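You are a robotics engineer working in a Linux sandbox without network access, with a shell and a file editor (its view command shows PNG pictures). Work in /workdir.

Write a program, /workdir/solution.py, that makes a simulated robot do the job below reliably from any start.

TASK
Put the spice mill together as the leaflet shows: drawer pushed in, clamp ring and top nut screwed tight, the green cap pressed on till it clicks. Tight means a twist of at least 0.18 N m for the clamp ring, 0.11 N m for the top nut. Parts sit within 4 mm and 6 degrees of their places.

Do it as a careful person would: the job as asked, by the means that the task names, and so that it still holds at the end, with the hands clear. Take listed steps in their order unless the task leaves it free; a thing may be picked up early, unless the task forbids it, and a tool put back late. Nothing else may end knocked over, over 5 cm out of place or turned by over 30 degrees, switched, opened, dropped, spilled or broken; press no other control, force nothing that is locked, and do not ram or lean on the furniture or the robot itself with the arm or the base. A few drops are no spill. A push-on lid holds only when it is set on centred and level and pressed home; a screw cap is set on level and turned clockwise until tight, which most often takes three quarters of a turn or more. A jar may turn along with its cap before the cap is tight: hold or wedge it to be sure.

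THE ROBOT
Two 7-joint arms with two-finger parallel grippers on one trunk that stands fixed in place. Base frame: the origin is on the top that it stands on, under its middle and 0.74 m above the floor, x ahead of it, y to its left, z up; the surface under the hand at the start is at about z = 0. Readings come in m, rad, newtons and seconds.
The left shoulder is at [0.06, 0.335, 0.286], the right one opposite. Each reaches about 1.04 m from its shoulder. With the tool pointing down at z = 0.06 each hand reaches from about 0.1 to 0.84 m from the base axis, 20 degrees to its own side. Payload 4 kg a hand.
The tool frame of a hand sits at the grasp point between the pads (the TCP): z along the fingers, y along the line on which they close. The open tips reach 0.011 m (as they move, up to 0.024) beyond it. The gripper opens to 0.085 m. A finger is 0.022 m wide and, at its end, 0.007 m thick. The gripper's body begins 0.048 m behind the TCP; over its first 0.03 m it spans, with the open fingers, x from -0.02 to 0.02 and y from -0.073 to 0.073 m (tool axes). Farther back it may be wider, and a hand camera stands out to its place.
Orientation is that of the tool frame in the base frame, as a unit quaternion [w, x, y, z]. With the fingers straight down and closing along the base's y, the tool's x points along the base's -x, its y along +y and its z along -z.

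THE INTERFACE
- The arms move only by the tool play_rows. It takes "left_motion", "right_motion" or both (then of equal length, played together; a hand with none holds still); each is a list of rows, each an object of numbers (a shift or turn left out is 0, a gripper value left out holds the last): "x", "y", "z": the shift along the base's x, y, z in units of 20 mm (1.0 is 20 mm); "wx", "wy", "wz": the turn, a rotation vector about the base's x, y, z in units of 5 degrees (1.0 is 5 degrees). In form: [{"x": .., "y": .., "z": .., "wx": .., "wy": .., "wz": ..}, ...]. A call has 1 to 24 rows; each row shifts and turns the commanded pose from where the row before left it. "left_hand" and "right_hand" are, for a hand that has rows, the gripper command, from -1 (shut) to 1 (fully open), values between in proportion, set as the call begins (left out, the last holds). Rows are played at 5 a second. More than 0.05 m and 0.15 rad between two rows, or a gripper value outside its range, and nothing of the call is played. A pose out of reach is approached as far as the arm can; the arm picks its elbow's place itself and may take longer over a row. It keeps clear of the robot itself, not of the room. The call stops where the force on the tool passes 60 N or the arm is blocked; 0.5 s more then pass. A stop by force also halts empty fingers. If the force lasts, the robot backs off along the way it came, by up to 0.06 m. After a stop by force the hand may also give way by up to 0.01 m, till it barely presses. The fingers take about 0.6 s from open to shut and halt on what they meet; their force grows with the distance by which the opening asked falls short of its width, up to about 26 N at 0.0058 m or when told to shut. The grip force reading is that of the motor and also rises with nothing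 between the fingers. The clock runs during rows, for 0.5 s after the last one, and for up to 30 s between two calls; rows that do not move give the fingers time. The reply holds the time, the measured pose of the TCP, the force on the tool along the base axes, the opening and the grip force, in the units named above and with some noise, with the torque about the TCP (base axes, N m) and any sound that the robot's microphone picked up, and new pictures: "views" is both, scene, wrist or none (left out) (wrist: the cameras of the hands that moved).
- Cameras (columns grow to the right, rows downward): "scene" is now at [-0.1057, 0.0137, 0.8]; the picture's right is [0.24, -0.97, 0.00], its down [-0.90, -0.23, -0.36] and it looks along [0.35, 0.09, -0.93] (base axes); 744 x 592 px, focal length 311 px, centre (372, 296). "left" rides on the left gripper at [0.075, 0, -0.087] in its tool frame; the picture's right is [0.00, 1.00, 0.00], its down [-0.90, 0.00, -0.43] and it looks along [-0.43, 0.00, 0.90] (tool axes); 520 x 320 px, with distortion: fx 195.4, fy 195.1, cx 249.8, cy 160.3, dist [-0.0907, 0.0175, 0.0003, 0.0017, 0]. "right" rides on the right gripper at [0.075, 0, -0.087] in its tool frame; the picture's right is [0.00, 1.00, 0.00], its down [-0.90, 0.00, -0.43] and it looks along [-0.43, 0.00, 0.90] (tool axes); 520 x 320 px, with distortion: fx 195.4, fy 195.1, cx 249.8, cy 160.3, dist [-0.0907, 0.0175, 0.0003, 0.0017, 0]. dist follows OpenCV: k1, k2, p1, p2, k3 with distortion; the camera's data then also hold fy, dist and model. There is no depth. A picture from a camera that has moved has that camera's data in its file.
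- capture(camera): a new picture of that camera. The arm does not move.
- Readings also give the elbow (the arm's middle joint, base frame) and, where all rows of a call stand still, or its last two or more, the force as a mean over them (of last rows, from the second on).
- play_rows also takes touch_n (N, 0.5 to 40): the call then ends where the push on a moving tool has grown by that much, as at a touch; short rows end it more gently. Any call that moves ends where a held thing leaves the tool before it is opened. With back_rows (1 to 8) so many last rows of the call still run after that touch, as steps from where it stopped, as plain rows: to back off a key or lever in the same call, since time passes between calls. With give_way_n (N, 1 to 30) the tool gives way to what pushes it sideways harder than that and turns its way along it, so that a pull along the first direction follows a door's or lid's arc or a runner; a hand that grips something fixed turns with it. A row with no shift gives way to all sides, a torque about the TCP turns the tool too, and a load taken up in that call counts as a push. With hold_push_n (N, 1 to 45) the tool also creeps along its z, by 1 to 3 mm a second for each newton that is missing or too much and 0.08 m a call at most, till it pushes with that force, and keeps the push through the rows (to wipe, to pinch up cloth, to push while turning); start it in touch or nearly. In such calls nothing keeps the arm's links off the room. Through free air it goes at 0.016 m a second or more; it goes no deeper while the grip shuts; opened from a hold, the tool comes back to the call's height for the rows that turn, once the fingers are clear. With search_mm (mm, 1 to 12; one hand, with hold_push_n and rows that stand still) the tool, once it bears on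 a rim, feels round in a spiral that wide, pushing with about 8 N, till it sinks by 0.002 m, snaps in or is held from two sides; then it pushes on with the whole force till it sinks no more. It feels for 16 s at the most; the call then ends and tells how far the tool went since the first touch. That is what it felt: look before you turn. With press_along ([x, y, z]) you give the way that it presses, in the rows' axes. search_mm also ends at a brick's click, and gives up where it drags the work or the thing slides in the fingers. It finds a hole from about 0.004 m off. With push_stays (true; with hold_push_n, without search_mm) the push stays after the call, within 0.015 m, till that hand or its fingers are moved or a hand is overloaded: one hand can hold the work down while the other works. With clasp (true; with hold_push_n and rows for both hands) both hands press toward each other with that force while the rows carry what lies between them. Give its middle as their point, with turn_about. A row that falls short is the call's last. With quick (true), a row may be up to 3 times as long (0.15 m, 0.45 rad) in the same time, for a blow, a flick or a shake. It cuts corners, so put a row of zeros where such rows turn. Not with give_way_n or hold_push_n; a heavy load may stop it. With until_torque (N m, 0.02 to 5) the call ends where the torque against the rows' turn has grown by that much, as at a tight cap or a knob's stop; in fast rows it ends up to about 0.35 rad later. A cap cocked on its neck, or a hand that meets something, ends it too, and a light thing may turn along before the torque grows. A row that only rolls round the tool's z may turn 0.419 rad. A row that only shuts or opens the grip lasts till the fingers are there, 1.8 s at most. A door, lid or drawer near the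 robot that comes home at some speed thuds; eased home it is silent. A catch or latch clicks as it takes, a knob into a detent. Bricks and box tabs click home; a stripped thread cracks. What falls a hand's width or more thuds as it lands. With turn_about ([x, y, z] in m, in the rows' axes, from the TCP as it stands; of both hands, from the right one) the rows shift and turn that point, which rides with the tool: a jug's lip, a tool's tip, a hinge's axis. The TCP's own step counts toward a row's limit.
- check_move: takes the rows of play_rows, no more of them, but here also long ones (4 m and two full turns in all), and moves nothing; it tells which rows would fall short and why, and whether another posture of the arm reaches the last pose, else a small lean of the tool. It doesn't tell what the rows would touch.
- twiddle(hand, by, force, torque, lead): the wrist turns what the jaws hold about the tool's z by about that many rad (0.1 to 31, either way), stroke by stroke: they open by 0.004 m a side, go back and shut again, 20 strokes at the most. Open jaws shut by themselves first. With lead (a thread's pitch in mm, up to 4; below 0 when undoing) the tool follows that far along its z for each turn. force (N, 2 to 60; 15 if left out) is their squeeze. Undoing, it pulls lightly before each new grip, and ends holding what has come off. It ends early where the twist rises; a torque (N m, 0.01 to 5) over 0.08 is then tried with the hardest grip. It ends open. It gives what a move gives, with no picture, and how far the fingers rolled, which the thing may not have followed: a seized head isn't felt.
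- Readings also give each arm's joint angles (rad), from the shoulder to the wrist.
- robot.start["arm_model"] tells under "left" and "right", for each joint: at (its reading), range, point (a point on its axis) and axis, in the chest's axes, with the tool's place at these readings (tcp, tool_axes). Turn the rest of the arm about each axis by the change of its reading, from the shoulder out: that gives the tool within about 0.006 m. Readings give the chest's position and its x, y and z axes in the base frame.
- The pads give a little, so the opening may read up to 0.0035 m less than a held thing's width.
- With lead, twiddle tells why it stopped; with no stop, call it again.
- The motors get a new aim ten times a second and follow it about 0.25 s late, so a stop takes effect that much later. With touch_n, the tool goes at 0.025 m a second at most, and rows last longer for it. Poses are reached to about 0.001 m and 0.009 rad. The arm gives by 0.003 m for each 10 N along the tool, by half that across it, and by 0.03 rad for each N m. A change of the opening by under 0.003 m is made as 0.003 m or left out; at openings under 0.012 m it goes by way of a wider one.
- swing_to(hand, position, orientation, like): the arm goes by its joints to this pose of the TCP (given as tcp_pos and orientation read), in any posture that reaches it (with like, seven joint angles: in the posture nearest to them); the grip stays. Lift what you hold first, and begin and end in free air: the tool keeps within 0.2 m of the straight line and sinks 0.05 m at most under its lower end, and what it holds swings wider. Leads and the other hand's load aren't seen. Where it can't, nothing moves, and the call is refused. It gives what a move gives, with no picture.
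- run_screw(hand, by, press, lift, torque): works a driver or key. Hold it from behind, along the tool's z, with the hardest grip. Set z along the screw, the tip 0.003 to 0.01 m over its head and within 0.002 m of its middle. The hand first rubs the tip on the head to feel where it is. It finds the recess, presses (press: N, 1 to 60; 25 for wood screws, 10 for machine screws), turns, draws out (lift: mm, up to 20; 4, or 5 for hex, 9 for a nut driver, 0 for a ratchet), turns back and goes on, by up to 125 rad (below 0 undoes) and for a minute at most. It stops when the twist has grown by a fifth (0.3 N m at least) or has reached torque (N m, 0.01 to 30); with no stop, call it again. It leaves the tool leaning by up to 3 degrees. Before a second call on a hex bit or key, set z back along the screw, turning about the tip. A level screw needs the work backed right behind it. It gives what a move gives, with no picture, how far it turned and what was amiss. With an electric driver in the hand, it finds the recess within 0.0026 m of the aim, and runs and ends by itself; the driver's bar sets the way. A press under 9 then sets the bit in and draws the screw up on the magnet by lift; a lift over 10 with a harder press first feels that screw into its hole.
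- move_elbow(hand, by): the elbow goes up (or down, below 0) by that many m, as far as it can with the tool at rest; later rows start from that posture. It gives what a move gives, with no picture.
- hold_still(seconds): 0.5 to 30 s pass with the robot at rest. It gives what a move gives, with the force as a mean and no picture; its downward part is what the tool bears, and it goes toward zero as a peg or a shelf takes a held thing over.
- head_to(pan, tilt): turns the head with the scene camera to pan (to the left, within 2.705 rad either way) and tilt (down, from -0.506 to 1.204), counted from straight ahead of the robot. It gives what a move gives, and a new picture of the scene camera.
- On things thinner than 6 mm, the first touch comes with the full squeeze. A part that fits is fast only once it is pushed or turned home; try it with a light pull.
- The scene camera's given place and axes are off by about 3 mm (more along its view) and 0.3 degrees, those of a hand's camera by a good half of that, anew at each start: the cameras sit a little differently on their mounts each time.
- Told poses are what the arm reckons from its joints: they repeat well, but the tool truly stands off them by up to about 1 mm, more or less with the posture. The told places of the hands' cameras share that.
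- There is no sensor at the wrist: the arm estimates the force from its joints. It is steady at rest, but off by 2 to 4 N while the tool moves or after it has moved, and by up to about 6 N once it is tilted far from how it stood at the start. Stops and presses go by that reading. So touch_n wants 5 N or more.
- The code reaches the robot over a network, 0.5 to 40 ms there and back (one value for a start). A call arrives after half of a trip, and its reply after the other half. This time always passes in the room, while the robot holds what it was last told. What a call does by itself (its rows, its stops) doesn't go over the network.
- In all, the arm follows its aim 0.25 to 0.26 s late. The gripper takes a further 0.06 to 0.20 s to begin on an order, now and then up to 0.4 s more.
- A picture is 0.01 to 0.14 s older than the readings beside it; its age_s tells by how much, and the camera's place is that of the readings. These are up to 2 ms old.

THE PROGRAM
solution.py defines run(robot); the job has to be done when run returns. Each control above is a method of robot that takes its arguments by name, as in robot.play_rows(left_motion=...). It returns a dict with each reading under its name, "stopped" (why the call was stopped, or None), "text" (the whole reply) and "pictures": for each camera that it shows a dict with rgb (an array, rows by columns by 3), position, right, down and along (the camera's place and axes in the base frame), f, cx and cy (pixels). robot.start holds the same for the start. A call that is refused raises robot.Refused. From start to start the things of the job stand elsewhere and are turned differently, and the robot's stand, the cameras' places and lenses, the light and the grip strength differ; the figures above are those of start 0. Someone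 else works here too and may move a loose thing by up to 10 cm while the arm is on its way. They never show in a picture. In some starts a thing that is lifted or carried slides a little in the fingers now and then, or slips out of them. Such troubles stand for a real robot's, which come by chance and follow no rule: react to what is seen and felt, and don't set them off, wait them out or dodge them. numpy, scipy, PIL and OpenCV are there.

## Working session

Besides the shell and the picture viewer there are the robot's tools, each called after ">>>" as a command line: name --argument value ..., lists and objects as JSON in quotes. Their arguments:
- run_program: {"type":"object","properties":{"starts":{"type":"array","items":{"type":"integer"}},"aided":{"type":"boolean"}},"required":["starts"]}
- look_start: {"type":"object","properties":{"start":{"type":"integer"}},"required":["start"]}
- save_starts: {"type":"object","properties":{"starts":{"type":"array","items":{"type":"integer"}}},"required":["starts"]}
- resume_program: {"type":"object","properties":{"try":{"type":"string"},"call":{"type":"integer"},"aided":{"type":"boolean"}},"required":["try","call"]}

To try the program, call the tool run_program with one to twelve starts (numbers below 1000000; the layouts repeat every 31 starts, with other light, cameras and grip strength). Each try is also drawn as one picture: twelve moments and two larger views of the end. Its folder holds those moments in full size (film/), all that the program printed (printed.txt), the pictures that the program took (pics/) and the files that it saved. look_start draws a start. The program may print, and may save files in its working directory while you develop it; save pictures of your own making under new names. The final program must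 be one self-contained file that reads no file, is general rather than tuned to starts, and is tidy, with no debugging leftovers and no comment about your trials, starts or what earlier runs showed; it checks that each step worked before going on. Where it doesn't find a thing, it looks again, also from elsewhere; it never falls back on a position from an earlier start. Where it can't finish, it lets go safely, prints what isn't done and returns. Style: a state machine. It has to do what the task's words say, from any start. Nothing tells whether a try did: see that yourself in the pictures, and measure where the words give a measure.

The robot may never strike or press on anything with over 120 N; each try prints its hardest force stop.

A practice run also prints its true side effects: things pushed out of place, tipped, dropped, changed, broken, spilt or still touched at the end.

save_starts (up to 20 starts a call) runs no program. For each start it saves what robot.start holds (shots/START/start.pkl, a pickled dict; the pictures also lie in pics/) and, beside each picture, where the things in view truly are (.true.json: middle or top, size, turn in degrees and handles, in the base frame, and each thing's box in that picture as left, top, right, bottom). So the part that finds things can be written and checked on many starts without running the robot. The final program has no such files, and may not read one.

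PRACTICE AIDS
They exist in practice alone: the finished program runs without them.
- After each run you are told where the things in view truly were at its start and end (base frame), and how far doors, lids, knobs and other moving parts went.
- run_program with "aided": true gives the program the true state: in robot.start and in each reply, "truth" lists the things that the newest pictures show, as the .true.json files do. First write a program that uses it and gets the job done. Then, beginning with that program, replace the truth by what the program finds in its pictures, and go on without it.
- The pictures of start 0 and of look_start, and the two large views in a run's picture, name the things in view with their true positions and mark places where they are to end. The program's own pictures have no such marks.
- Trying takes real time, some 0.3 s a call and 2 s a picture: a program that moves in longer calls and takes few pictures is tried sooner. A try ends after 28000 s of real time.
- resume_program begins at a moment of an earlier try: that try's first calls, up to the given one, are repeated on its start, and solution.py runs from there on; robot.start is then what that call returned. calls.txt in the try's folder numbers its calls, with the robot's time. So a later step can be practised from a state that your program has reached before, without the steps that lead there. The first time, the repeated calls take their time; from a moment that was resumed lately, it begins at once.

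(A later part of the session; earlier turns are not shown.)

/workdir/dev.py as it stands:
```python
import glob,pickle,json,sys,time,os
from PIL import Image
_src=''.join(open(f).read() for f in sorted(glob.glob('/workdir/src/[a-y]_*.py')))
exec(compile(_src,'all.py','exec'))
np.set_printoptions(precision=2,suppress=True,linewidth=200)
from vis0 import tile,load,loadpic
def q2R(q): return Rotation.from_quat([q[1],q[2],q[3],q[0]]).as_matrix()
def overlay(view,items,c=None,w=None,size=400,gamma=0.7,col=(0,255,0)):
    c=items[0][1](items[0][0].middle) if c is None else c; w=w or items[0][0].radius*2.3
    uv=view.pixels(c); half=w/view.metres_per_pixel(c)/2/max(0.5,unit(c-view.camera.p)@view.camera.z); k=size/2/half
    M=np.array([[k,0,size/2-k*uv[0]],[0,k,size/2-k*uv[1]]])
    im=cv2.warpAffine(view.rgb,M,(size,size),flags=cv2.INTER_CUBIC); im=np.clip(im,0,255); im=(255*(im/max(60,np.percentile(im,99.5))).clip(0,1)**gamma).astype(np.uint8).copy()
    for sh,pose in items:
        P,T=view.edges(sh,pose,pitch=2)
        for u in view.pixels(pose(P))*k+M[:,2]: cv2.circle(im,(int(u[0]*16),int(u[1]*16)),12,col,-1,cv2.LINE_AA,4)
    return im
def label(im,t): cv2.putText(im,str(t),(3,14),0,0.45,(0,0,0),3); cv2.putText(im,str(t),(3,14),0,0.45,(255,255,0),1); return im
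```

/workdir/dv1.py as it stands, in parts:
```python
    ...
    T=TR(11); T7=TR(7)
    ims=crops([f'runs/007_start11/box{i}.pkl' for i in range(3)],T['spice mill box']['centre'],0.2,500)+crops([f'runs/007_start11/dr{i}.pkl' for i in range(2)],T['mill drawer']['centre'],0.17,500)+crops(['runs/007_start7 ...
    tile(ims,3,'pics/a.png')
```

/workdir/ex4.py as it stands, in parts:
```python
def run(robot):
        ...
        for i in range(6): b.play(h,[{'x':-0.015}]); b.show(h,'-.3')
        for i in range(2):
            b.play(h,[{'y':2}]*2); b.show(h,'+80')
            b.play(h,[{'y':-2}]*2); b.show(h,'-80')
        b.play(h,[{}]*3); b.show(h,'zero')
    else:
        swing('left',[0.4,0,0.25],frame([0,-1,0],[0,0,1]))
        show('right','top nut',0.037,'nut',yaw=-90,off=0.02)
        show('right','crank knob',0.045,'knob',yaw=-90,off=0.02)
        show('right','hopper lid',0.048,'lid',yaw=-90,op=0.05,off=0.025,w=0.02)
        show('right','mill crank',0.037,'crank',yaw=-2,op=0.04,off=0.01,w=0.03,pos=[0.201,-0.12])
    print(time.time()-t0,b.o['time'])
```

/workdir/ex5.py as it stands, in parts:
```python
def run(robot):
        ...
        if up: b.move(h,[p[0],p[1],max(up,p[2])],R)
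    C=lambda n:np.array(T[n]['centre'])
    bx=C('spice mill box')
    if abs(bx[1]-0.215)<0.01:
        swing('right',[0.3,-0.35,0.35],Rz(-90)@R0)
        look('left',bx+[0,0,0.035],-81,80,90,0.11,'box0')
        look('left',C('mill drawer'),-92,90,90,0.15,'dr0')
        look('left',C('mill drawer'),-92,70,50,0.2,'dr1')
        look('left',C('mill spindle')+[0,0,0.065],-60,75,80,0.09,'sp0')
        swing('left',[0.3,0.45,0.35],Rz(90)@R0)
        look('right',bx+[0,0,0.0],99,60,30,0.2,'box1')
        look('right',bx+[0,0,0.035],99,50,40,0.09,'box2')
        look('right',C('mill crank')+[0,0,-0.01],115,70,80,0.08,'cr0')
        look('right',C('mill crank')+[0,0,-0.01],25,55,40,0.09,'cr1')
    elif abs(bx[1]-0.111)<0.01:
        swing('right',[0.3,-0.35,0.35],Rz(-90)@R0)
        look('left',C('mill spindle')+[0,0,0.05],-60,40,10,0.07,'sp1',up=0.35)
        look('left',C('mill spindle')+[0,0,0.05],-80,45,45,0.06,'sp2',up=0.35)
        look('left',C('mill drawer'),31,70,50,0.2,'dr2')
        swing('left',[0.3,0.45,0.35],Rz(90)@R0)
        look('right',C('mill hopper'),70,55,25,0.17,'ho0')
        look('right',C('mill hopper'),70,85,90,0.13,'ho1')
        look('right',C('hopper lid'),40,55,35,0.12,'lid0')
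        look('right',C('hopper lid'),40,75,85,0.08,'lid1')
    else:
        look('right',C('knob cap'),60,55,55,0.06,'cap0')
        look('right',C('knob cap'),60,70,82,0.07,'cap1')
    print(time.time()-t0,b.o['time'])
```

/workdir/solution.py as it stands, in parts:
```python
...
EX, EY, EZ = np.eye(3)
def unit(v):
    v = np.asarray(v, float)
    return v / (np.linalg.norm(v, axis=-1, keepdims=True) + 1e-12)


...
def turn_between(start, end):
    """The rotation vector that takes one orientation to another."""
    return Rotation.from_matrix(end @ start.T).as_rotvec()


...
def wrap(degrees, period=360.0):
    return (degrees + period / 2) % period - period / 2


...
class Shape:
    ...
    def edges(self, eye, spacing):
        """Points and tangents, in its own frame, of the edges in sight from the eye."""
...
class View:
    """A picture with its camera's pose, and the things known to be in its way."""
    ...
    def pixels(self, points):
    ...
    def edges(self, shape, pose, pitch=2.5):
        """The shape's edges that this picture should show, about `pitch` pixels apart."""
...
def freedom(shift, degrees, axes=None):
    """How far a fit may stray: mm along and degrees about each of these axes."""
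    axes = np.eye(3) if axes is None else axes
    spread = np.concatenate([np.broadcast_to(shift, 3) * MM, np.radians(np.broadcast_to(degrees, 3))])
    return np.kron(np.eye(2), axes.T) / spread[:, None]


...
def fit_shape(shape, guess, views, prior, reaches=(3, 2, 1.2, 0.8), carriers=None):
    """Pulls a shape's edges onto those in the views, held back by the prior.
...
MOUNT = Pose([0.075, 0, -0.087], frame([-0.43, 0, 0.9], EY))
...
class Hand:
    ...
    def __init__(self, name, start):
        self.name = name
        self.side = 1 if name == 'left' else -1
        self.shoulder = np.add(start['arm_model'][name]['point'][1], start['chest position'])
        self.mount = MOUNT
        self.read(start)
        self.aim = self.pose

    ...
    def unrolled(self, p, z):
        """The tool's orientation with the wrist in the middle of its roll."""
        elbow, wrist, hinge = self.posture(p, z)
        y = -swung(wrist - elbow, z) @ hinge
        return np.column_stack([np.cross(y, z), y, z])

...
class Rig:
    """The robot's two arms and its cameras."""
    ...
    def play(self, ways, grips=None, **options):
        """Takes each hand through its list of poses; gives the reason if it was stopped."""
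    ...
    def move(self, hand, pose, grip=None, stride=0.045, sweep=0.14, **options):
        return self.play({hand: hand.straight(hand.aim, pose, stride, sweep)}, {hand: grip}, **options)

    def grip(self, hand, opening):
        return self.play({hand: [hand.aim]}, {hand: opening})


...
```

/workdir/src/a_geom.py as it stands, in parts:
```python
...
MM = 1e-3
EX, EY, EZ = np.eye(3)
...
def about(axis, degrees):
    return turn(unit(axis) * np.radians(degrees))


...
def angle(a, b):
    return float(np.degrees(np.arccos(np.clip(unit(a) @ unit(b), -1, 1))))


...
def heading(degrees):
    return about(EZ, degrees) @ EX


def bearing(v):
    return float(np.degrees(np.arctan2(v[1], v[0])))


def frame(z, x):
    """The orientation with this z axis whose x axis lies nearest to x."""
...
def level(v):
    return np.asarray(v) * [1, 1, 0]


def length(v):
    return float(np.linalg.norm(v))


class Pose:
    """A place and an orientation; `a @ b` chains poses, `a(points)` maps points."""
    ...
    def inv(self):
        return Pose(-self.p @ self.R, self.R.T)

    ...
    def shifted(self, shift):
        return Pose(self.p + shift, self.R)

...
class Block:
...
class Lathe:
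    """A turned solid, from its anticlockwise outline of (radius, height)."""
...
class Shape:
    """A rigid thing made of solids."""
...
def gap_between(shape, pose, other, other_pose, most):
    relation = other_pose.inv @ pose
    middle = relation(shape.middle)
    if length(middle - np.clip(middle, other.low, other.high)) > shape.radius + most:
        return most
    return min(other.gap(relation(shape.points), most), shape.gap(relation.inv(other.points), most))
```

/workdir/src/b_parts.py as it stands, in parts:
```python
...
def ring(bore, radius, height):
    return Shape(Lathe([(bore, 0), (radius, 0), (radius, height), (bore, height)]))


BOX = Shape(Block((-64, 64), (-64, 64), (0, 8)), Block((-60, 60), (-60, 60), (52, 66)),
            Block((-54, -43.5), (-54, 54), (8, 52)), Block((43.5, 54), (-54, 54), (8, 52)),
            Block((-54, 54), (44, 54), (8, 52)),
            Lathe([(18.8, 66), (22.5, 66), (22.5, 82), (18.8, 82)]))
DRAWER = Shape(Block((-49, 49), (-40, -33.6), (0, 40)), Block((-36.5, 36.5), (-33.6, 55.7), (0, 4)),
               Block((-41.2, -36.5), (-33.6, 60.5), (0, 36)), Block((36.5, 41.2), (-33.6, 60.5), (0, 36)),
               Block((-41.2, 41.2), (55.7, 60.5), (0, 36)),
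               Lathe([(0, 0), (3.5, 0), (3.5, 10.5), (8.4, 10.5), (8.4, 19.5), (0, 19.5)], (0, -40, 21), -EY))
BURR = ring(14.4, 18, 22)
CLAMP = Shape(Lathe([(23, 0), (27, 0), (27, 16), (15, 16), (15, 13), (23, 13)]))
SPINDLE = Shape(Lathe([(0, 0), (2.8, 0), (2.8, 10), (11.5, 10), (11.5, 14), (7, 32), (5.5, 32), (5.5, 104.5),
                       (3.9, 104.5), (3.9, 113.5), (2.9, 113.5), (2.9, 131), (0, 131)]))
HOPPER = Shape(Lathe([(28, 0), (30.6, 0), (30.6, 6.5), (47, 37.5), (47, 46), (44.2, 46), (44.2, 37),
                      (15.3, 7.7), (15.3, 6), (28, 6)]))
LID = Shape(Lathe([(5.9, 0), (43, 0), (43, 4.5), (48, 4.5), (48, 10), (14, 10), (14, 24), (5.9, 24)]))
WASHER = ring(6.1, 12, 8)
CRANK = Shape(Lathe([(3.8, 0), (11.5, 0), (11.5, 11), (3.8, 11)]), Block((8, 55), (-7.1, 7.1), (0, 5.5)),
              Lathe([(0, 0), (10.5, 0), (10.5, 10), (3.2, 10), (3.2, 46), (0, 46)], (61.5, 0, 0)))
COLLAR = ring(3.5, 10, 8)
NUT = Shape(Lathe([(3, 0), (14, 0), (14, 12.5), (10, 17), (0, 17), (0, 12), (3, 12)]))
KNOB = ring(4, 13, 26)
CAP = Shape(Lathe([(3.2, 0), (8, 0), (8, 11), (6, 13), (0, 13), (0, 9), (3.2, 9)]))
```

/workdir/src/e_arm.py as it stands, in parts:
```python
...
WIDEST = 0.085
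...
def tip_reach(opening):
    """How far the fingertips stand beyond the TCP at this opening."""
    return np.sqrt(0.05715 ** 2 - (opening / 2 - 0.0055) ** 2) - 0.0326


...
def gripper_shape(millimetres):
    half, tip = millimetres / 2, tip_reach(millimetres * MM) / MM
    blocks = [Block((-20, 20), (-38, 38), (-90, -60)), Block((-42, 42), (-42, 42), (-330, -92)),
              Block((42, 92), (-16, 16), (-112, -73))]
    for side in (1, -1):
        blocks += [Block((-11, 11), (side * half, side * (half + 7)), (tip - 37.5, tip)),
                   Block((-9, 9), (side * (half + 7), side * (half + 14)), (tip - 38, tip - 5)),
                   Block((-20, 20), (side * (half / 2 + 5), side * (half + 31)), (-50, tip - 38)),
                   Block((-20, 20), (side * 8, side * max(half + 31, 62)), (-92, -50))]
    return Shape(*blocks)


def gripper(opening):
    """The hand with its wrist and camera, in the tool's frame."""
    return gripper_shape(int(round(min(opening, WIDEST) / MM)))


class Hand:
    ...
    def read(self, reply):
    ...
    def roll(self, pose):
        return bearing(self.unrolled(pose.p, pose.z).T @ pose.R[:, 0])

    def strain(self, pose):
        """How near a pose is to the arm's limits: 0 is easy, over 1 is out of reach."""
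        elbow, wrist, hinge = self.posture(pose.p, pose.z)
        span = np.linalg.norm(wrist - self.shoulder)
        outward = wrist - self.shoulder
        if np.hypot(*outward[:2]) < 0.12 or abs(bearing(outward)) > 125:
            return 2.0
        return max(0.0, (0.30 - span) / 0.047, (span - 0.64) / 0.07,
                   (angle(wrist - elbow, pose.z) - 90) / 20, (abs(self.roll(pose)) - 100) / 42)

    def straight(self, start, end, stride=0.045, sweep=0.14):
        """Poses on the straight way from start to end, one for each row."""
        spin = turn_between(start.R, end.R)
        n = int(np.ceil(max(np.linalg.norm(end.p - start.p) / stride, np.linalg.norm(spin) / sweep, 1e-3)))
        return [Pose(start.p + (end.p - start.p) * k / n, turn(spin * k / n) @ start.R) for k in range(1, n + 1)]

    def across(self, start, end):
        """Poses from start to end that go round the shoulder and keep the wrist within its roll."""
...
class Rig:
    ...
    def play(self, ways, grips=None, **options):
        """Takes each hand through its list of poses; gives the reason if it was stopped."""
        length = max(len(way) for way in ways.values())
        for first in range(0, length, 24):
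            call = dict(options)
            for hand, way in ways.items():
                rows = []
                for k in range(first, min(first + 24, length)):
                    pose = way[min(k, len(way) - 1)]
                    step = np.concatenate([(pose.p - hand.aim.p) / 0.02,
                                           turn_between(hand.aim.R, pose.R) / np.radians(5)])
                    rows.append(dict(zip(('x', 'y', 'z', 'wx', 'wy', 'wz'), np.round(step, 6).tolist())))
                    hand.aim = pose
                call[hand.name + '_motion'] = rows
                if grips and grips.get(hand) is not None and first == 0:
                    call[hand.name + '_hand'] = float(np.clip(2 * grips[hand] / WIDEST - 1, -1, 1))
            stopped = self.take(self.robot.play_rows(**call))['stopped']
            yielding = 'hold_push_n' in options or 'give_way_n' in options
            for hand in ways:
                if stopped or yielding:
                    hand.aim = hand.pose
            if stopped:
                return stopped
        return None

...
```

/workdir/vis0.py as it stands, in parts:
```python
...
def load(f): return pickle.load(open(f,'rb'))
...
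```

View /workdir/pics/a.png

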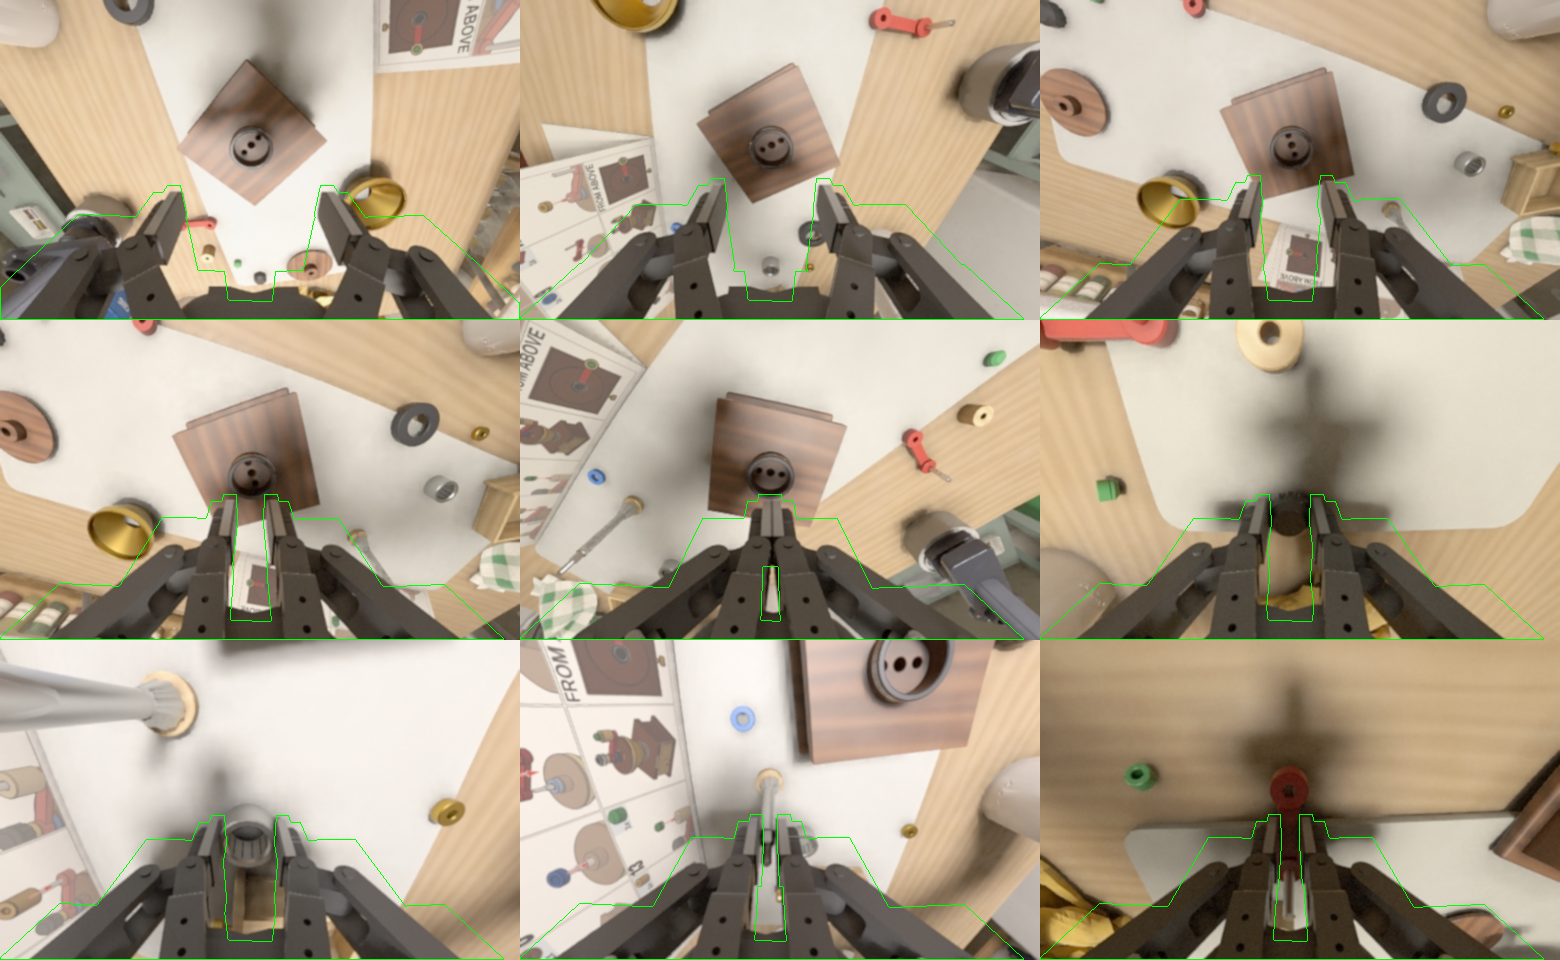

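```bash
cd /workdir && sed -i 's/blocks = \[Block((-20, 20), (-38, 38), (-90, -60))/blocks = [Block((-22, 22), (-38, 38), (-90, -56))/' src/e_arm.py && cat >> src/b_parts.py <<'E'
HOLDER = ring(9, 15, 20)
BOARD = Shape(Block((-140, 140), (-420, 420), (0, 12)))
BOARD_TOP = BOARD.high[2]
LEAFLET = Shape(Block((-3, 0), (-210, 210), (0, 300)))


@dataclass(frozen=True)
class Handle:
    """A stretch of a part that the pads can take, between two heights (mm).

    It is round, or with `wall` a wall whose faces look that way (degrees).
    """
    width: float
    low: float
    high: float
    at: tuple = (0, 0)
    wall: float = None

    def point(self, height):
        return np.array([*self.at, height]) * MM


@dataclass(eq=False)
class Part:
    name: str
    shape: Shape
    handles: list
    seat: tuple = (0, 0, 0)
    round: bool = True
    reversible: bool = False
    pose: Pose = None
    fitted: bool = False

    @property
    def middle(self):
        return self.pose(self.shape.middle)


def mill_parts():
    """The parts in the leaflet's order, each with its seat in the box's frame (mm)."""
    rim = [Handle(2.8, 38, 46, tuple(45.6 * heading(a)[:2]), a) for a in range(0, 360, 15)]
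    return [
        Part('box', BOX, [Handle(45, 68, 82)], round=False),
        Part('drawer', DRAWER, [Handle(6.4, 31, 40, (0, -36.8), 90)], (0, -20.4, 8), round=False),
        Part('burr ring', BURR, [Handle(36, 13, 22)], (0, 0, 62), reversible=True),
        Part('clamp ring', CLAMP, [Handle(54, 2, 16)], (0, 0, 71)),
        Part('spindle', SPINDLE, [Handle(11, 80, 104)], (0, 0, 53)),
        Part('hopper', HOPPER, rim, (0, 0, 81)),
        Part('lid', LID, [Handle(28, 12, 24)], (0, 0, 122.5)),
        Part('thrust washer', WASHER, [Handle(24, 1.2, 8)], (0, 0, 146.5), reversible=True),
        Part('crank', CRANK, [Handle(23, 1.5, 11), Handle(6.4, 22, 46, (61.5, 0))], (0, 0, 157.5), round=False),
        Part('lock collar', COLLAR, [Handle(20, 1.2, 8)], (0, 0, 168.5), reversible=True),
        Part('top nut', NUT, [Handle(28, 1.5, 12.5)], (0, 0, 176.5)),
        Part('knob', KNOB, [Handle(26, 8, 26)], (61.5, 0, 167.5), reversible=True),
        Part('cap', CAP, [Handle(16, 1.5, 11)], (61.5, 0, 194.5)),
    ]
E
cat > src/f_plan.py <<'E'


# ----------------------------------------------------------------------------
# What stands where, and planning grasps and ways between it
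# ----------------------------------------------------------------------------

POST = Shape(Lathe([(0, 0), (62, 0), (62, 420), (0, 420)]))
CRUISE = 0.075


class Mishap(Exception):
    """A step did not go as it should."""


class World:
    """The board, the leaflet and the parts, as last seen."""

    def __init__(self, rig):
        self.rig = rig
        self.parts = {part.name: part for part in mill_parts()}
        self.box = self.parts['box']
        self.board = None
        self.fixtures = {'post': (POST, Pose())}
        for hand in rig.hands:
            self.fixtures[hand.name + ' arm'] = (POST, Pose(level(hand.shoulder)))

    def seat(self, part):
        return self.box.pose @ Pose(np.array(part.seat) * MM)

    def inside_board(self, points):
        """How far these points lie inside the board's outline."""
        return (BOARD.high[:2] - np.abs(self.board.inv(points)[..., :2])).min(-1)

    def ground(self, points, margin=0.0):
        return np.where(self.inside_board(points) > -margin, BOARD_TOP, 0.0)

    def standing(self, without=()):
        held = [hand.load.part for hand in self.rig.hands if hand.load]
        return [(part.shape, part.pose) for part in self.parts.values()
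                if part.pose and part not in without and part not in held]

    def obstacles(self, hand=None, without=()):
        things = self.standing(without) + list(self.fixtures.values())
        if hand:
            other = self.rig.other(hand)
            things.append((gripper(other.opening), other.pose))
        return things

    def room(self, shape, pose, things, most=0.02):
        """The gap between a shape and the nearest of these things, as far as it is under `most`."""
        return min([most] + [gap_between(shape, pose, *thing, most) for thing in things])

    def headroom(self, shape, pose):
        points = pose(shape.points)
        return float((points[:, 2] - self.ground(points, 2 * MM)).min())

    def way_room(self, hand, way, opening, without=()):
        things = self.obstacles(hand, without)
        bodies = [(gripper(opening), Pose())] + ([(hand.load.part.shape, hand.load.hold)] if hand.load else [])
        return min(min(self.room(shape, tool @ hold, things), self.headroom(shape, tool @ hold))
                   for tool in way for shape, hold in bodies)

    def route(self, hand, goal, opening):
        """The lowest way to the goal that keeps clear of everything, or None."""
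        start = hand.aim
        bodies = [(gripper(opening), Pose())] + ([(hand.load.part.shape, hand.load.hold)] if hand.load else [])
        wanted = min(0.015, 0.7 * self.way_room(hand, [start, goal], opening))
        floor = max(start.p[2], goal.p[2]) if length(goal.p - start.p) < 0.1 else max(
            tool.p[2] + CRUISE - (tool @ hold)(shape.points)[:, 2].min()
            for tool in (start, goal) for shape, hold in bodies)
        ways = []
        for height in [min(floor, start.p[2], goal.p[2])] * (length(goal.p - start.p) < 0.1) + [
                floor + 0.04 * k for k in range(10)]:
            up, over = (tool.shifted(EZ * max(0.0, height - tool.p[2])) for tool in (start, goal))
            way = hand.across(up, over)
            if up.p[2] > start.p[2] + MM:
                way = hand.straight(start, up) + [up] + way
            if over.p[2] > goal.p[2] + MM:
                way = way + [over] + hand.straight(over, goal)
            halves = [Pose((a.p + b.p) / 2, b.R) for a, b in zip([start] + way, way)]
            if self.way_room(hand, way + halves, opening) >= wanted:
                ways.append((max(hand.strain(tool, roll=False) for tool in way), len(ways), way))
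                if ways[-1][0] < 1:
                    break
        return min(ways)[2] if ways else None

    def free_spots(self, part, count):
        """Flat places within easy reach of both hands where there is most room around a part."""
        spots = np.array([self.board([x, y, 0]) for x in np.arange(-0.26, 0.13, 0.02)
                          for y in np.arange(-0.4, 0.41, 0.02)])
        spots[:, 2] = self.ground(spots)
        spread = np.hypot(*(part.shape.high - part.shape.low)[:2]) / 2
        spots = spots[np.abs(self.inside_board(spots)) > spread + 0.01]
        room = np.full(len(spots), 0.07 + spread)
        for shape, pose in self.obstacles(without=[part]):
            outline = pose(shape.points[::3])[:, :2]
            room = np.minimum(room, np.linalg.norm(spots[:, None, :2] - outline, axis=2).min(1))
        awkward = np.array([sum(max(0, hand.strain(Pose(spot + 0.02 * EZ, frame(-EZ, EX)), roll=False) - 0.5)
                                for hand in self.rig.hands) for spot in spots])
        merit = room - 0.02 * np.minimum(awkward, 3) + 2 * spots[:, 2] - 0.03 * np.linalg.norm(spots - part.middle, axis=1)
        chosen = []
        for spot in spots[np.argsort(-merit)]:
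            if len(chosen) < count and all(length(spot - other) > 0.05 for other in chosen):
                chosen.append(spot)
        return chosen


@dataclass(eq=False)
class Grasp:
    """A way to hold a part: `hold` is the part's pose in the tool's frame."""
    part: Part
    handle: Handle
    hand: Hand
    hold: Pose
    pitch: float
    opening: float = WIDEST

    @property
    def width(self):
        return self.handle.width * MM

    def tool(self, pose):
        """The tool's pose when the part has this one."""
        return pose @ self.hold.inv


def tool_axes(part, handle, pitches):
    """Orientations of the tool, in the part's frame, that close across a handle."""
    first = bearing(part.pose.R.T @ np.cross(EZ, part.pose.z)) if part.pose.tilt > 3 else 0
    for side in first + np.arange(0, 360, 15) if handle.wall is None else (handle.wall, handle.wall + 180):
        closing = heading(side)
        for pitch in pitches:
            z = about(closing, pitch) @ -EZ
            R = np.column_stack([np.cross(closing, z), closing, z])
            if abs((part.pose.R @ closing)[2]) < 0.45 and angle(part.pose.R @ z, -EZ) < 68:
                yield R, pitch


def holds(handle, R, pitch):
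    """Poses of the part in a tool so turned, the firmest first."""
    tip = tip_reach(handle.width * MM)
    if pitch == 0:
        return [Pose(handle.point(handle.low + rise) - R[:, 2] * tip, R).inv for rise in (0, 1.5, 3)]
    line = np.array([handle.point(h) for h in np.linspace(handle.low - 1, handle.high, 12)])
    options = []
    for height, depth, aside in itertools.product(np.linspace(handle.low + 2, handle.high - 2, 4),
                                                  (2, 4, 7), (0, -4, 4, -7, 7)):
        hold = Pose(handle.point(height) - R @ [aside * MM, 0, tip - depth * MM], R).inv
        inside = hold(line)
        cover = np.clip(np.minimum(11 * MM - np.abs(inside[:, 0]), tip - inside[:, 2]), 0, 3 * MM).mean()
        options.append((-cover + 0.01 * MM * abs(aside), len(options), hold))
    return [hold for cover, _, hold in sorted(options) if cover < -1.2 * MM]


class Planner:
    """Chooses the hand and the grasp for taking a part from where it is to one of several poses."""

    APPROACH = 0.045

    def __init__(self, world):
        self.world = world

    def ease(self, hand, tool):
        """The cost of reaching for this pose; infinite where the arm cannot."""
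        strain = max(hand.strain(tool), hand.strain(tool.shifted(-self.APPROACH * tool.z)))
        return strain + length(level(tool.p - hand.shoulder)) if strain < 1 else np.inf

    def pads_clear(self, grasp, pose):
        tip, half = tip_reach(grasp.width), grasp.width / 2
        corners = grasp.tool(pose)(list(itertools.product(
            (-0.011, 0.011), (-half - 0.01, -half, half, half + 0.01), (tip, tip - 0.03))))
        return (corners[:, 2] - self.world.ground(corners, 2 * MM)).min() > 0.6 * MM

    def room(self, grasp, pose):
        """The least gap round the open hand on its way in to a part with this pose."""
        world, tool, shape = self.world, grasp.tool(pose), gripper(grasp.opening)
        if world.headroom(shape, tool) < 0 or gap_between(shape, tool, grasp.part.shape, pose, MM) < 0:
            return -1.0
        things = world.obstacles(without=[grasp.part])
        return min(world.room(shape, tool.shifted(-back * tool.z), things) for back in (0, 0.02, self.APPROACH))

    def options(self, part, handles, pitches, hands):
        found = []
        for handle in handles:
            for R, pitch in tool_axes(part, handle, pitches):
                poses = holds(handle, R, pitch)
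                for hand in hands if poses else ():
                    tool = part.pose @ poses[0].inv
                    cost = self.ease(hand, tool) + angle(tool.z, -EZ) / 60
                    if np.isfinite(cost):
                        found.append((cost, [Grasp(part, handle, hand, hold, pitch) for hold in poses]))
        return sorted(found, key=lambda option: option[0])

    def choose(self, part, handles, pitches, goals=None, hands=None, dislike=None):
        """The best grasp and where it takes the part; `goals(grasp)` lists the poses that would do."""
        best = (np.inf, None, None)
        for cost, grasps in self.options(part, handles, pitches, hands or self.world.rig.hands):
            if cost >= best[0]:
                break
            cost += dislike(grasps[0]) if dislike else 0
            grasps = [grasp for grasp in grasps if self.pads_clear(grasp, part.pose)]
            if cost >= best[0] or not grasps:
                continue
            cost += self.crowding(grasps[0], part.pose)
            if goals is None:
                best = min(best, (cost, grasps[0], None), key=lambda option: option[0])
                continue
            ends = [(cost + extra + self.ease(grasps[0].hand, grasps[0].tool(goal)), goal)
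                    for extra, goal in goals(grasps[0])] if cost < best[0] else []
            for total, goal in sorted(ends, key=lambda end: end[0])[:6]:
                grasp = next((grasp for grasp in grasps if self.pads_clear(grasp, goal)), None)
                if grasp and total < best[0]:
                    grasp.opening = grasps[0].opening
                    total += self.tightness(self.room(grasp, goal)) + (
                        0 if grasp is grasps[0] else self.tightness(self.room(grasp, part.pose)))
                    best = min(best, (total, grasp, goal), key=lambda option: option[0])
        return best[1:]

    def crowding(self, grasp, pose):
        """Sets how wide the hand opens for a grasp, and gives the cost of the things around it."""
        costs = []
        for spare, cost in ((14 * MM, 0), (7 * MM, 0.4)):
            grasp.opening = min(WIDEST, grasp.width + spare)
            costs.append((cost + self.tightness(self.room(grasp, pose)), grasp.opening))
            if costs[-1][0] < 0.4:
                break
        cost, grasp.opening = min(costs)
        return cost

    @staticmethod
    def tightness(room):
        return np.inf if room < 1.5 * MM else 2 * max(0.0, 1 - room / 0.012) ** 2
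E
python3 - <<'E'
s=open('/workdir/src/e_arm.py').read()
s=s.replace("def strain(self, pose):","def strain(self, pose, roll=True):").replace("(abs(self.roll(pose)) - 100) / 42)","(abs(self.roll(pose)) - 100) / 42 if roll else 0)")
s=s.replace("length = max(len(way) for way in ways.values())","count = max(len(way) for way in ways.values())").replace("range(0, length, 24)","range(0, count, 24)").replace("min(first + 24, length)","min(first + 24, count)")
open('/workdir/src/e_arm.py','w').write(s)
E
python3 - <<'E'
import json
for s in range(16):
    T={}
    for c in ['scene','left','right']:
        for t in json.load(open(f'/workdir/shots/{s}/pics/000_{c}.true.json'))['things']: T[t['name']]=t
    b=T['spice mill box']; print(s,T['white work board']['centre'],T['white work board']['yaw'],'box',b['centre'],b['yaw'],b['tilt'],'leaf',T['spice mill leaflet']['centre'],len(T))
E
```

```text
0 [0.34, 0.07, 0.012] -90.0 box [0.162, 0.051, 0.049] -30.0 6 leaf [0.58, 0.26, 0.133] 15
1 [0.34, -0.13, 0.012] -90.0 box [0.251, -0.196, 0.053] 30.0 0 leaf [0.58, 0.06, 0.133] 15
2 [0.29, 0.12, 0.012] -90.0 box [0.278, 0.064, 0.053] 92.0 0 leaf [0.53, 0.31, 0.133] 16
3 [0.34, 0.12, 0.012] -90.0 box [0.243, 0.124, 0.053] -166.0 0 leaf [0.58, 0.31, 0.133] 16
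4 [0.34, 0.07, 0.012] -90.0 box [0.204, 0.043, 0.053] -13.0 0 leaf [0.58, 0.26, 0.133] 16
5 [0.34, 0.17, 0.012] -90.0 box [0.328, 0.116, 0.053] -99.0 0 leaf [0.58, 0.36, 0.133] 16
6 [0.34, 0.17, 0.012] -90.0 box [0.246, 0.157, 0.053] 60.0 0 leaf [0.58, 0.36, 0.133] 16
7 [0.34, 0.17, 0.012] -90.0 box [0.308, 0.111, 0.053] -144.0 0 leaf [0.58, 0.36, 0.133] 15
8 [0.29, 0.07, 0.012] -90.0 box [0.188, 0.053, 0.053] -16.0 0 leaf [0.53, 0.26, 0.133] 15
9 [0.34, 0.12, 0.012] -90.0 box [0.345, 0.163, 0.053] -20.0 0 leaf [0.58, 0.31, 0.133] 15
10 [0.34, 0.07, 0.012] -90.0 box [0.311, 0.1, 0.053] 92.0 0 leaf [0.58, 0.26, 0.133] 15
11 [0.34, 0.17, 0.012] -90.0 box [0.307, 0.215, 0.053] 9.0 0 leaf [0.58, 0.36, 0.133] 15
12 [0.29, 0.02, 0.012] -90.0 box [0.169, -0.046, 0.053] -2.0 0 leaf [0.53, 0.21, 0.133] 16
13 [0.34, 0.17, 0.012] -90.0 box [0.191, 0.119, 0.052] 66.0 8 leaf [0.58, 0.36, 0.133] 16
14 [0.34, 0.02, 0.012] -90.0 box [0.162, 0.14, 0.049] 91.0 7 leaf [0.58, 0.21, 0.133] 15
15 [0.29, 0.12, 0.012] -90.0 box [0.306, 0.095, 0.053] 175.0 0 leaf [0.53, 0.31, 0.133] 16
```

```bash
cd /workdir && cat > src/g_skills.py <<'E'


# ----------------------------------------------------------------------------
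# Moving, looking and handling parts
# ----------------------------------------------------------------------------


class Worker:
    """What the robot can do with a part."""

    def __init__(self, robot):
        self.rig = Rig(robot)
        self.world = World(self.rig)
        self.planner = Planner(self.world)

    # ---- moving ----

    def resting_pose(self, hand):
        return Pose(level(hand.shoulder) + 0.36 * heading(70 * hand.side) + 0.33 * EZ, frame(-EZ, EX))

    def park(self, hand):
        if length(hand.aim.p - self.resting_pose(hand).p) > 0.02:
            self.travel(hand, self.resting_pose(hand), alone=False)

    def travel(self, hand, goal, opening=None, alone=True):
        if alone:
            self.park(self.rig.other(hand))
        way = self.world.route(hand, goal, max(hand.opening, opening or 0))
        if way is None:
            raise Mishap('no free way for the %s hand' % hand.name)
        self.expect_no_stop(self.rig.play({hand: way}, {hand: opening}))
        if length(hand.pose.p - goal.p) > 0.004:
            self.expect_no_stop(self.rig.grip(hand, opening))
        if length(hand.pose.p - goal.p) > 0.004 or length(turn_between(hand.pose.R, goal.R)) > 0.04:
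            hand.aim = hand.pose
            raise Mishap('the %s hand fell short of its goal' % hand.name)

    def expect_no_stop(self, stopped):
        if stopped:
            raise Mishap(stopped)

    def slide(self, hand, goal, opening=None, stride=0.015):
        self.expect_no_stop(self.rig.move(hand, goal, opening, stride))

    def lower(self, hand, goal, force=7):
        """Goes straight to the goal or till something is touched; gives how far short it ended."""
        way = unit(goal.p - hand.aim.p)
        stopped = self.rig.move(hand, goal, stride=0.005, touch_n=force)
        if stopped and 'touch' not in stopped:
            raise Mishap(stopped)
        return float((goal.p - hand.pose.p) @ way)

    # ---- looking ----

    def look(self, hand, subject=()):
        view = self.rig.look(hand)
        view.screens = self.world.standing(without=subject)
        if hand.load and hand.load.part not in subject:
            view.screens.append((hand.load.part.shape, view.tool @ hand.load.hold))
        return view

    def viewpoint(self, part, R):
        """A pose of a tool so turned from which its camera has the part in the middle."""
        distance = max(0.175, 0.09 + 1.5 * part.shape.radius)
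        return Pose(part.middle - R @ MOUNT(EZ * distance), R)

    def calibrate(self, hand):
        """Finds where the hand's camera truly sits, from views of the box with the wrist rolled."""
        box = self.world.box
        rows, found = [], []
        for roll in (-110, 0, 110):
            above = box.pose([0, 0, 0.14])
            self.travel(hand, Pose(above, hand.unrolled(above, -EZ) @ about(EZ, roll)), WIDEST)
            view = self.look(hand, [box])
            fit = fit_shape(BOX, box.pose, [view], freedom(10, (0.2, 0.2, 5)), (6, 4, 3, 2, 1.2, 0.8))
            rows.append(np.hstack([np.eye(3)[:, :2], -view.tool.R]))
            found.append(fit.pose.p - [0, 0, BOARD_TOP])
        rows, found = np.vstack(rows), np.concatenate(found)
        solution = np.linalg.lstsq(rows, found, rcond=None)[0]
        print('calib', hand.name, solution * 1e3, np.abs(rows @ solution - found).max() * 1e3, fit.support)
        hand.mount = hand.mount.shifted(solution[2:])
        box.pose = Pose([*solution[:2], BOARD_TOP], about(EZ, fit.pose.yaw))

    # ---- taking and letting go ----

    def close_on(self, grasp):
        hand, part = grasp.hand, grasp.part
        tool = grasp.tool(part.pose)
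        self.travel(hand, tool.shifted(-Planner.APPROACH * tool.z), grasp.opening)
        if self.lower(hand, tool) > 2.5 * MM:
            raise Mishap('the fingers met something on their way to the ' + part.name)
        self.expect_no_stop(self.rig.grip(hand, 0))
        if not -4 * MM < hand.opening - grasp.width < 2 * MM:
            raise Mishap('the fingers did not close on the ' + part.name)
        seen = (hand.pose.inv @ part.pose).p - grasp.hold.p
        grasp.hold = grasp.hold.shifted(seen * [1, 0, 1])
        hand.load = grasp

    def let_go(self, hand, back=Planner.APPROACH):
        grasp = hand.load
        grasp.part.pose = hand.pose @ grasp.hold
        hand.load = None
        self.rig.grip(hand, grasp.opening)
        self.slide(hand, hand.aim.shifted(-back * hand.aim.z))
E
cat > dbg.py <<'E'


import pickle, time, os, re
np.set_printoptions(precision=2, suppress=True, linewidth=200)
NAMES = {'box': 'spice mill box', 'drawer': 'mill drawer', 'spindle': 'mill spindle', 'hopper': 'mill hopper', 'lid': 'hopper lid', 'crank': 'mill crank', 'knob': 'crank knob', 'cap': 'knob cap'}
def save(name, obj): pickle.dump(obj, open(name + '.pkl', 'wb'))
def pp(p): return None if p is None else (p.p, p.R)
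def up(t): return None if t is None else Pose(*t)
class Spy:
    def __init__(self, robot):
        self.r = robot; self.n = 0; self.T = {}; self.Refused = robot.Refused; self.start = dict(robot.start); self.note(robot.start); self.last = robot.start; self.verbose = False
    def note(self, o):
        for t in o.get('truth') or []: self.T[t['name']] = t
    def __getattr__(self, k):
        def f(**a):
            self.n += 1
            o = getattr(self.r, k)(**a); self.note(o); self.last = o
            return o
        return f
    def truth(self, name): return self.T.get(NAMES.get(name, name))
    def said(self):
        return ' | '.join(l for l in self.last['text'].splitlines() if not re.match(r'(left|right)_|chest|head pan|time:|truth', l))[:600]
def mark(w, name, extra=None):
    s = w.rig.robot
    save('mark_' + name, dict(n=s.n, T=s.T, arm_model=s.start['arm_model'], board=pp(w.world.board), extra=extra,
        fixtures={k: pp(v[1]) for k, v in w.world.fixtures.items()},
        parts={k: (pp(p.pose), p.fitted) for k, p in w.world.parts.items()},
        hands={h.name: (pp(h.mount), pp(h.aim), h.load and (h.load.part.name, h.load.part.handles.index(h.load.handle), pp(h.load.hold), h.load.pitch, h.load.opening)) for h in w.rig.hands}))
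    print('MARK', name, 'call', s.n, 't', w.rig.reply['time'])
def restore(robot, path, cls):
    d = pickle.load(open(path, 'rb')); s = Spy(robot); s.start['arm_model'] = d['arm_model']; s.n = d['n']; s.T = {**d['T'], **s.T}
    w = cls(s); w.world.board = up(d['board'])
    for k, v in d['fixtures'].items(): w.world.fixtures[k] = ({'leaflet': LEAFLET, 'holder': HOLDER}.get(k, POST), up(v))
    for k, (p, f) in d['parts'].items(): w.world.parts[k].pose = up(p); w.world.parts[k].fitted = f
    for h in w.rig.hands:
        m, a, l = d['hands'][h.name]; h.mount = up(m); h.aim = up(a)
        if l: p = w.world.parts[l[0]]; h.load = Grasp(p, p.handles[l[1]], h, up(l[2]), l[3], l[4])
    return w, d['extra']
def keep(view, name, w=None):
    save(name, dict(rgb=view.rgb.astype(np.float16), camera=pp(view.camera), tool=pp(view.tool), focal=view.focal, centre=view.centre, dist=view.dist, clear=np.packbits(view.clear),
        T=w and dict(w.rig.robot.T), parts=w and {k: pp(p.pose) for k, p in w.world.parts.items()},
        loads=w and {h.name: (h.load.part.name, pp(h.load.hold)) for h in w.rig.hands if h.load}))
def tell(w, h, tag=''):
    print(tag, 't', w.rig.reply['time'], 'p', np.round(h.pose.p * 1e3, 1), 'err', np.round((h.pose.p - h.aim.p) * 1e3, 1), 'F', h.force, 'M', h.moment, 'op', h.opening, '|', w.rig.robot.said())
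def tt(w, *names):
    for n in names:
        t = w.rig.robot.truth(n); print('   T', n, t and (np.round(np.array(t['centre']) * 1e3), t['yaw'], t['tilt'], t['foot_top_z']))
def from_truth(w):
    s = w.rig.robot; b = s.truth('white work board')['centre']; w.world.board = Pose([b[0], b[1], 0])
    w.world.fixtures['leaflet'] = (LEAFLET, Pose([b[0] + 0.145, b[1] + 0.19, 0], about(EY, 28.7)))
    for p in w.world.parts.values():
        t = s.truth(p.name)
        if t:
            R = about(EZ, t['yaw']); p.pose = Pose(np.array(t['centre']) - R @ p.shape.middle, R)
            if t['tilt'] == 0: p.pose.p[2] = 0.012 if p.pose.p[2] > 0.006 else 0
    w.world.fixtures['holder'] = (HOLDER, w.world.parts['spindle'].pose)
E
cat >> dev.py <<'E'
def up(t): return None if t is None else Pose(*t)
def kept(f):
    d=load(f if f.endswith('.pkl') else f+'.pkl'); v=View.__new__(View)
    v.rgb=d['rgb'].astype(np.float32); v.size=np.array(v.rgb.shape[1::-1]); v.camera=up(d['camera']); v.tool=up(d['tool']); v.focal=d['focal']; v.centre=d['centre']; v.dist=d['dist']
    v.clear=np.unpackbits(d['clear'])[:v.size.prod()].reshape(v.rgb.shape[:2]).astype(bool); v.screens=[]; v.directions=None; v.d=d; v.name=f.split('/')[-1].replace('.pkl','')
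    return v
PARTS={p.name:p for p in mill_parts()}
def full(v,items=(),gamma=0.7,k=1.5):
    im=cv2.resize((255*(v.rgb/255).clip(0,1)**gamma).astype(np.uint8),None,fx=k,fy=k,interpolation=cv2.INTER_CUBIC)
    for sh,pose in items:
        P,T=v.edges(sh,pose,pitch=2.5)
        for u in (v.pixels(pose(P))+.5)*k-.5: cv2.circle(im,(int(u[0]*16),int(u[1]*16)),9,(0,255,0),-1,cv2.LINE_AA,4)
    return label(im,getattr(v,'name',''))
E
cat > exlib.py <<'E'
def take(w, name, dislike=None, hands=None):
    part = w.world.parts[name]
    others = [part]
    if name == 'spindle': hold = w.world.fixtures.pop('holder')
    g, _ = w.planner.choose(part, part.handles[:1] if name != 'hopper' else part.handles, [0], hands=hands, dislike=dislike)
    h = g.hand
    w.travel(h, w.viewpoint(part, g.tool(part.pose).R), g.opening)
    v = w.look(h, [part]); keep(v, 'see_' + name, w)
    f = fit_shape(part.shape, part.pose, [v], freedom((5, 5, 0.3), (0.1, 0.1, 0.1 if part.round else 3)), (4, 3, 2, 1.2, 0.8))
    print(name, h.name, 'seen', (f.pose.p - part.pose.p) * 1e3, round(f.support, 2), 'open', g.opening); part.pose = f.pose
    w.close_on(g); tell(w, h, 'closed')
    inhand(w, h, 'held0_' + name)
    w.slide(h, h.aim.shifted(0.045 * EZ))
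    if name == 'spindle': w.world.fixtures['holder'] = hold
    return g
def inhand(w, h, tag, v=None):
    g = h.load
    if v is None: v = w.look(h, [g.part]); keep(v, tag, w)
    f = fit_shape(g.part.shape, g.hold, [v], freedom((2, 0.5, 2), (0.5, 2, 0.1 if g.part.round else 2)), (3, 2, 1.2, 0.8), [v.tool])
    m = g.part.shape.middle
    print(tag, 'hold', g.hold(m) * 1e3, 'fit-', (f.pose(m) - g.hold(m)) * 1e3, np.degrees(turn_between(g.hold.R, f.pose.R)), round(f.support, 2), f.samples)
    return f
def spun(w, g, seat):
    h = g.hand
    return min((seat @ Pose(R=about(EZ, a)) for a in range(0, 360, 15)), key=lambda s: abs(h.roll(g.tool(s))))
def see_box(w, h, tag):
    box = w.world.box
    v = w.look(h, [box]); keep(v, tag, w)
    f = fit_shape(BOX, box.pose, [v], freedom((5, 5, 0.5), (0.1, 0.1, 3)), (4, 3, 2, 1.2, 0.8))
    print(tag, 'box', (f.pose.p - box.pose.p) * 1e3, round(wrap(f.pose.yaw - box.pose.yaw), 2), round(f.support, 2), f.samples)
    box.pose = Pose(f.pose.p, about(EZ, f.pose.yaw))
    return v
E
cat > ex.py <<'E'
def run(robot):
    t0 = time.time(); w = Worker(Spy(robot)); from_truth(w); L, R = w.rig.hands; W = w.world
    w.calibrate(R); w.calibrate(L); mark(w, 'calibrated')
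    d = W.parts['drawer']
    g = take(w, 'drawer', dislike=lambda g: w.planner.ease(g.hand, g.tool(W.seat(d).shifted(-0.1 * W.box.pose.R[:, 1])))); h = g.hand
    out = -W.box.pose.R[:, 1]
    w.travel(h, g.tool(W.seat(d)).shifted(0.11 * out + 0.004 * EZ)); tell(w, h, 'front')
    v = see_box(w, h, 'front'); v.screens = []; f = inhand(w, h, 'front', v); tt(w, 'drawer', 'box')
    mark(w, 'drawer_front')
    out = -W.box.pose.R[:, 1]
    w.slide(h, g.tool(W.seat(d)).shifted(0.11 * out + 0.004 * EZ))
    print(w.lower(h, g.tool(W.seat(d)).shifted(0.03 * out + 0.004 * EZ), 6)); tell(w, h, 'in')
    print(w.lower(h, h.aim.shifted(-0.003 * EZ), 6)); tell(w, h, 'down')
    w.let_go(h, 0.04); keep(w.look(h), 'half', w); tt(w, 'drawer', 'box')
    T = Pose(W.box.pose([0, -0.125, 0.02]) + EZ * tip_reach(0), h.aim.R)
    w.slide(h, Pose([*T.p[:2], h.aim.p[2]], T.R), 0); w.slide(h, T)
    print(w.lower(h, T.shifted(-0.04 * out), 6)); tell(w, h, 'pushed'); print(W.box.pose.inv(h.pose.p))
    w.slide(h, h.aim.shifted(0.015 * out)); w.slide(h, h.aim.shifted(0.08 * EZ)); see_box(w, h, 'shut'); tt(w, 'drawer', 'box')
    d.pose = W.seat(d); mark(w, 'drawer_done')
    b = W.parts['burr ring']; g = take(w, 'burr ring'); h = g.hand
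    w.travel(h, g.tool(spun(w, g, W.seat(b))).shifted(0.05 * EZ))
    v = see_box(w, h, 'burr_over'); v.screens = []; inhand(w, h, 'burr_over', v); mark(w, 'burr_over')
    T = g.tool(spun(w, g, W.seat(b)))
    w.slide(h, T.shifted(0.026 * EZ)); tell(w, h, 'above')
    print(w.lower(h, T.shifted(0.008 * EZ), 6)); tell(w, h, 'in'); w.let_go(h); keep(w.look(h), 'burr_in', w); tt(w, 'burr ring', 'box')
    mark(w, 'burr_done'); print(time.time() - t0)
E
cat > mk <<'E'
#!/bin/sh
cd /workdir; cat src/[a-y]_*.py dbg.py exlib.py ${1:-ex.py} > solution.py; python3 -c "import ast;ast.parse(open('solution.py').read())"
E
chmod +x mk; ./mk
cat > fake.py <<'E'
"""kinematic stand-in: checks that code runs (no pictures)"""
import sys,pickle,numpy as np,json,time
exec(compile(open('solution.py').read(),'solution.py','exec'))
class Fake:
    class Refused(Exception): pass
    def __init__(s,n):
        s.start=pickle.load(open(f'shots/{n}/start.pkl','rb')); T={}
        for c in ['scene','left','right']:
            for t in json.load(open(f'shots/{n}/pics/000_{c}.true.json'))['things']: T[t['name']]=t
        s.start['truth']=list(T.values())
if __name__=='__main__':
    for n in (5,7,10):
        w=Worker(Spy(Fake(n))); from_truth(w)
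        for h in w.rig.hands: h.pose=h.aim=w.resting_pose(h)
        for name,p in w.world.parts.items():
            t=time.time(); g,_=w.planner.choose(p,p.handles,[0]); t1=time.time()
            r=g and w.world.route(g.hand,w.viewpoint(p,g.tool(p.pose).R),g.opening)
            print(n,name,g and (g.hand.name,round(g.hand.roll(g.tool(p.pose))),g.opening,r and len(r)),round(t1-t,2),round(time.time()-t1,2))
E
python3 fake.py
```

```text
5 box ('left', -30, 0.059, 16) 0.03 0.03
5 drawer ('left', -68, 0.0204, 14) 0.01 0.02
5 burr ring None 0.02 0.0
5 clamp ring None 0.02 0.0
5 spindle ('left', -3, 0.025, 12) 0.02 0.03
5 hopper ('right', 87, 0.0168, 17) 0.05 0.02
5 lid ('right', 24, 0.042, 15) 0.02 0.02
5 thrust washer ('left', 41, 0.038, 12) 0.05 0.01
5 crank ('right', 4, 0.0204, 20) 0.04 0.04
5 lock collar ('left', -4, 0.034, 11) 0.03 0.01
5 top nut None 0.02 0.0
5 knob ('left', 56, 0.04, 49) 0.03 0.19
5 cap ('left', -67, 0.03, 42) 0.03 0.14
7 box ('left', 12, 0.059, 18) 0.02 0.03
7 drawer None 0.0 0.0
7 burr ring None 0.02 0.0
7 clamp ring ('right', 47, 0.068, 44) 0.03 0.15
7 spindle ('left', -2, 0.025, 12) 0.02 0.04
7 hopper ('right', 93, 0.0168, 17) 0.04 0.02
7 lid ('right', 24, 0.042, 15) 0.02 0.02
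7 thrust washer ('left', -43, 0.038, 14) 0.1 0.02
7 crank ('right', 88, 0.0204, 32) 0.04 0.1
7 lock collar None 0.02 0.0
7 top nut ('left', -50, 0.042, 36) 0.02 0.09
7 knob ('left', -53, 0.04, 41) 0.02 0.14
7 cap ('left', 67, 0.03, 43) 0.02 0.15
10 box ('left', 90, 0.059, 25) 0.02 0.05
10 drawer ('left', -19, 0.0204, 9) 0.0 0.01
10 burr ring ('right', -48, 0.05, 49) 0.02 0.18
10 clamp ring ('right', 97, 0.068, 44) 0.02 0.15
10 spindle ('left', -19, 0.025, 14) 0.02 0.04
10 hopper ('right', 85, 0.0168, 14) 0.04 0.01
10 lid ('right', 7, 0.042, 13) 0.02 0.01
10 thrust washer ('left', 30, 0.038, 14) 0.03 0.02
10 crank ('left', 23, 0.0204, 34) 0.04 0.08
10 lock collar ('left', -69, 0.034, 13) 0.05 0.02
10 top nut ('right', -33, 0.042, 19) 0.02 0.03
10 knob ('left', 89, 0.04, 62) 0.02 1.78
10 cap ('left', 5, 0.03, 41) 0.02 0.12
```

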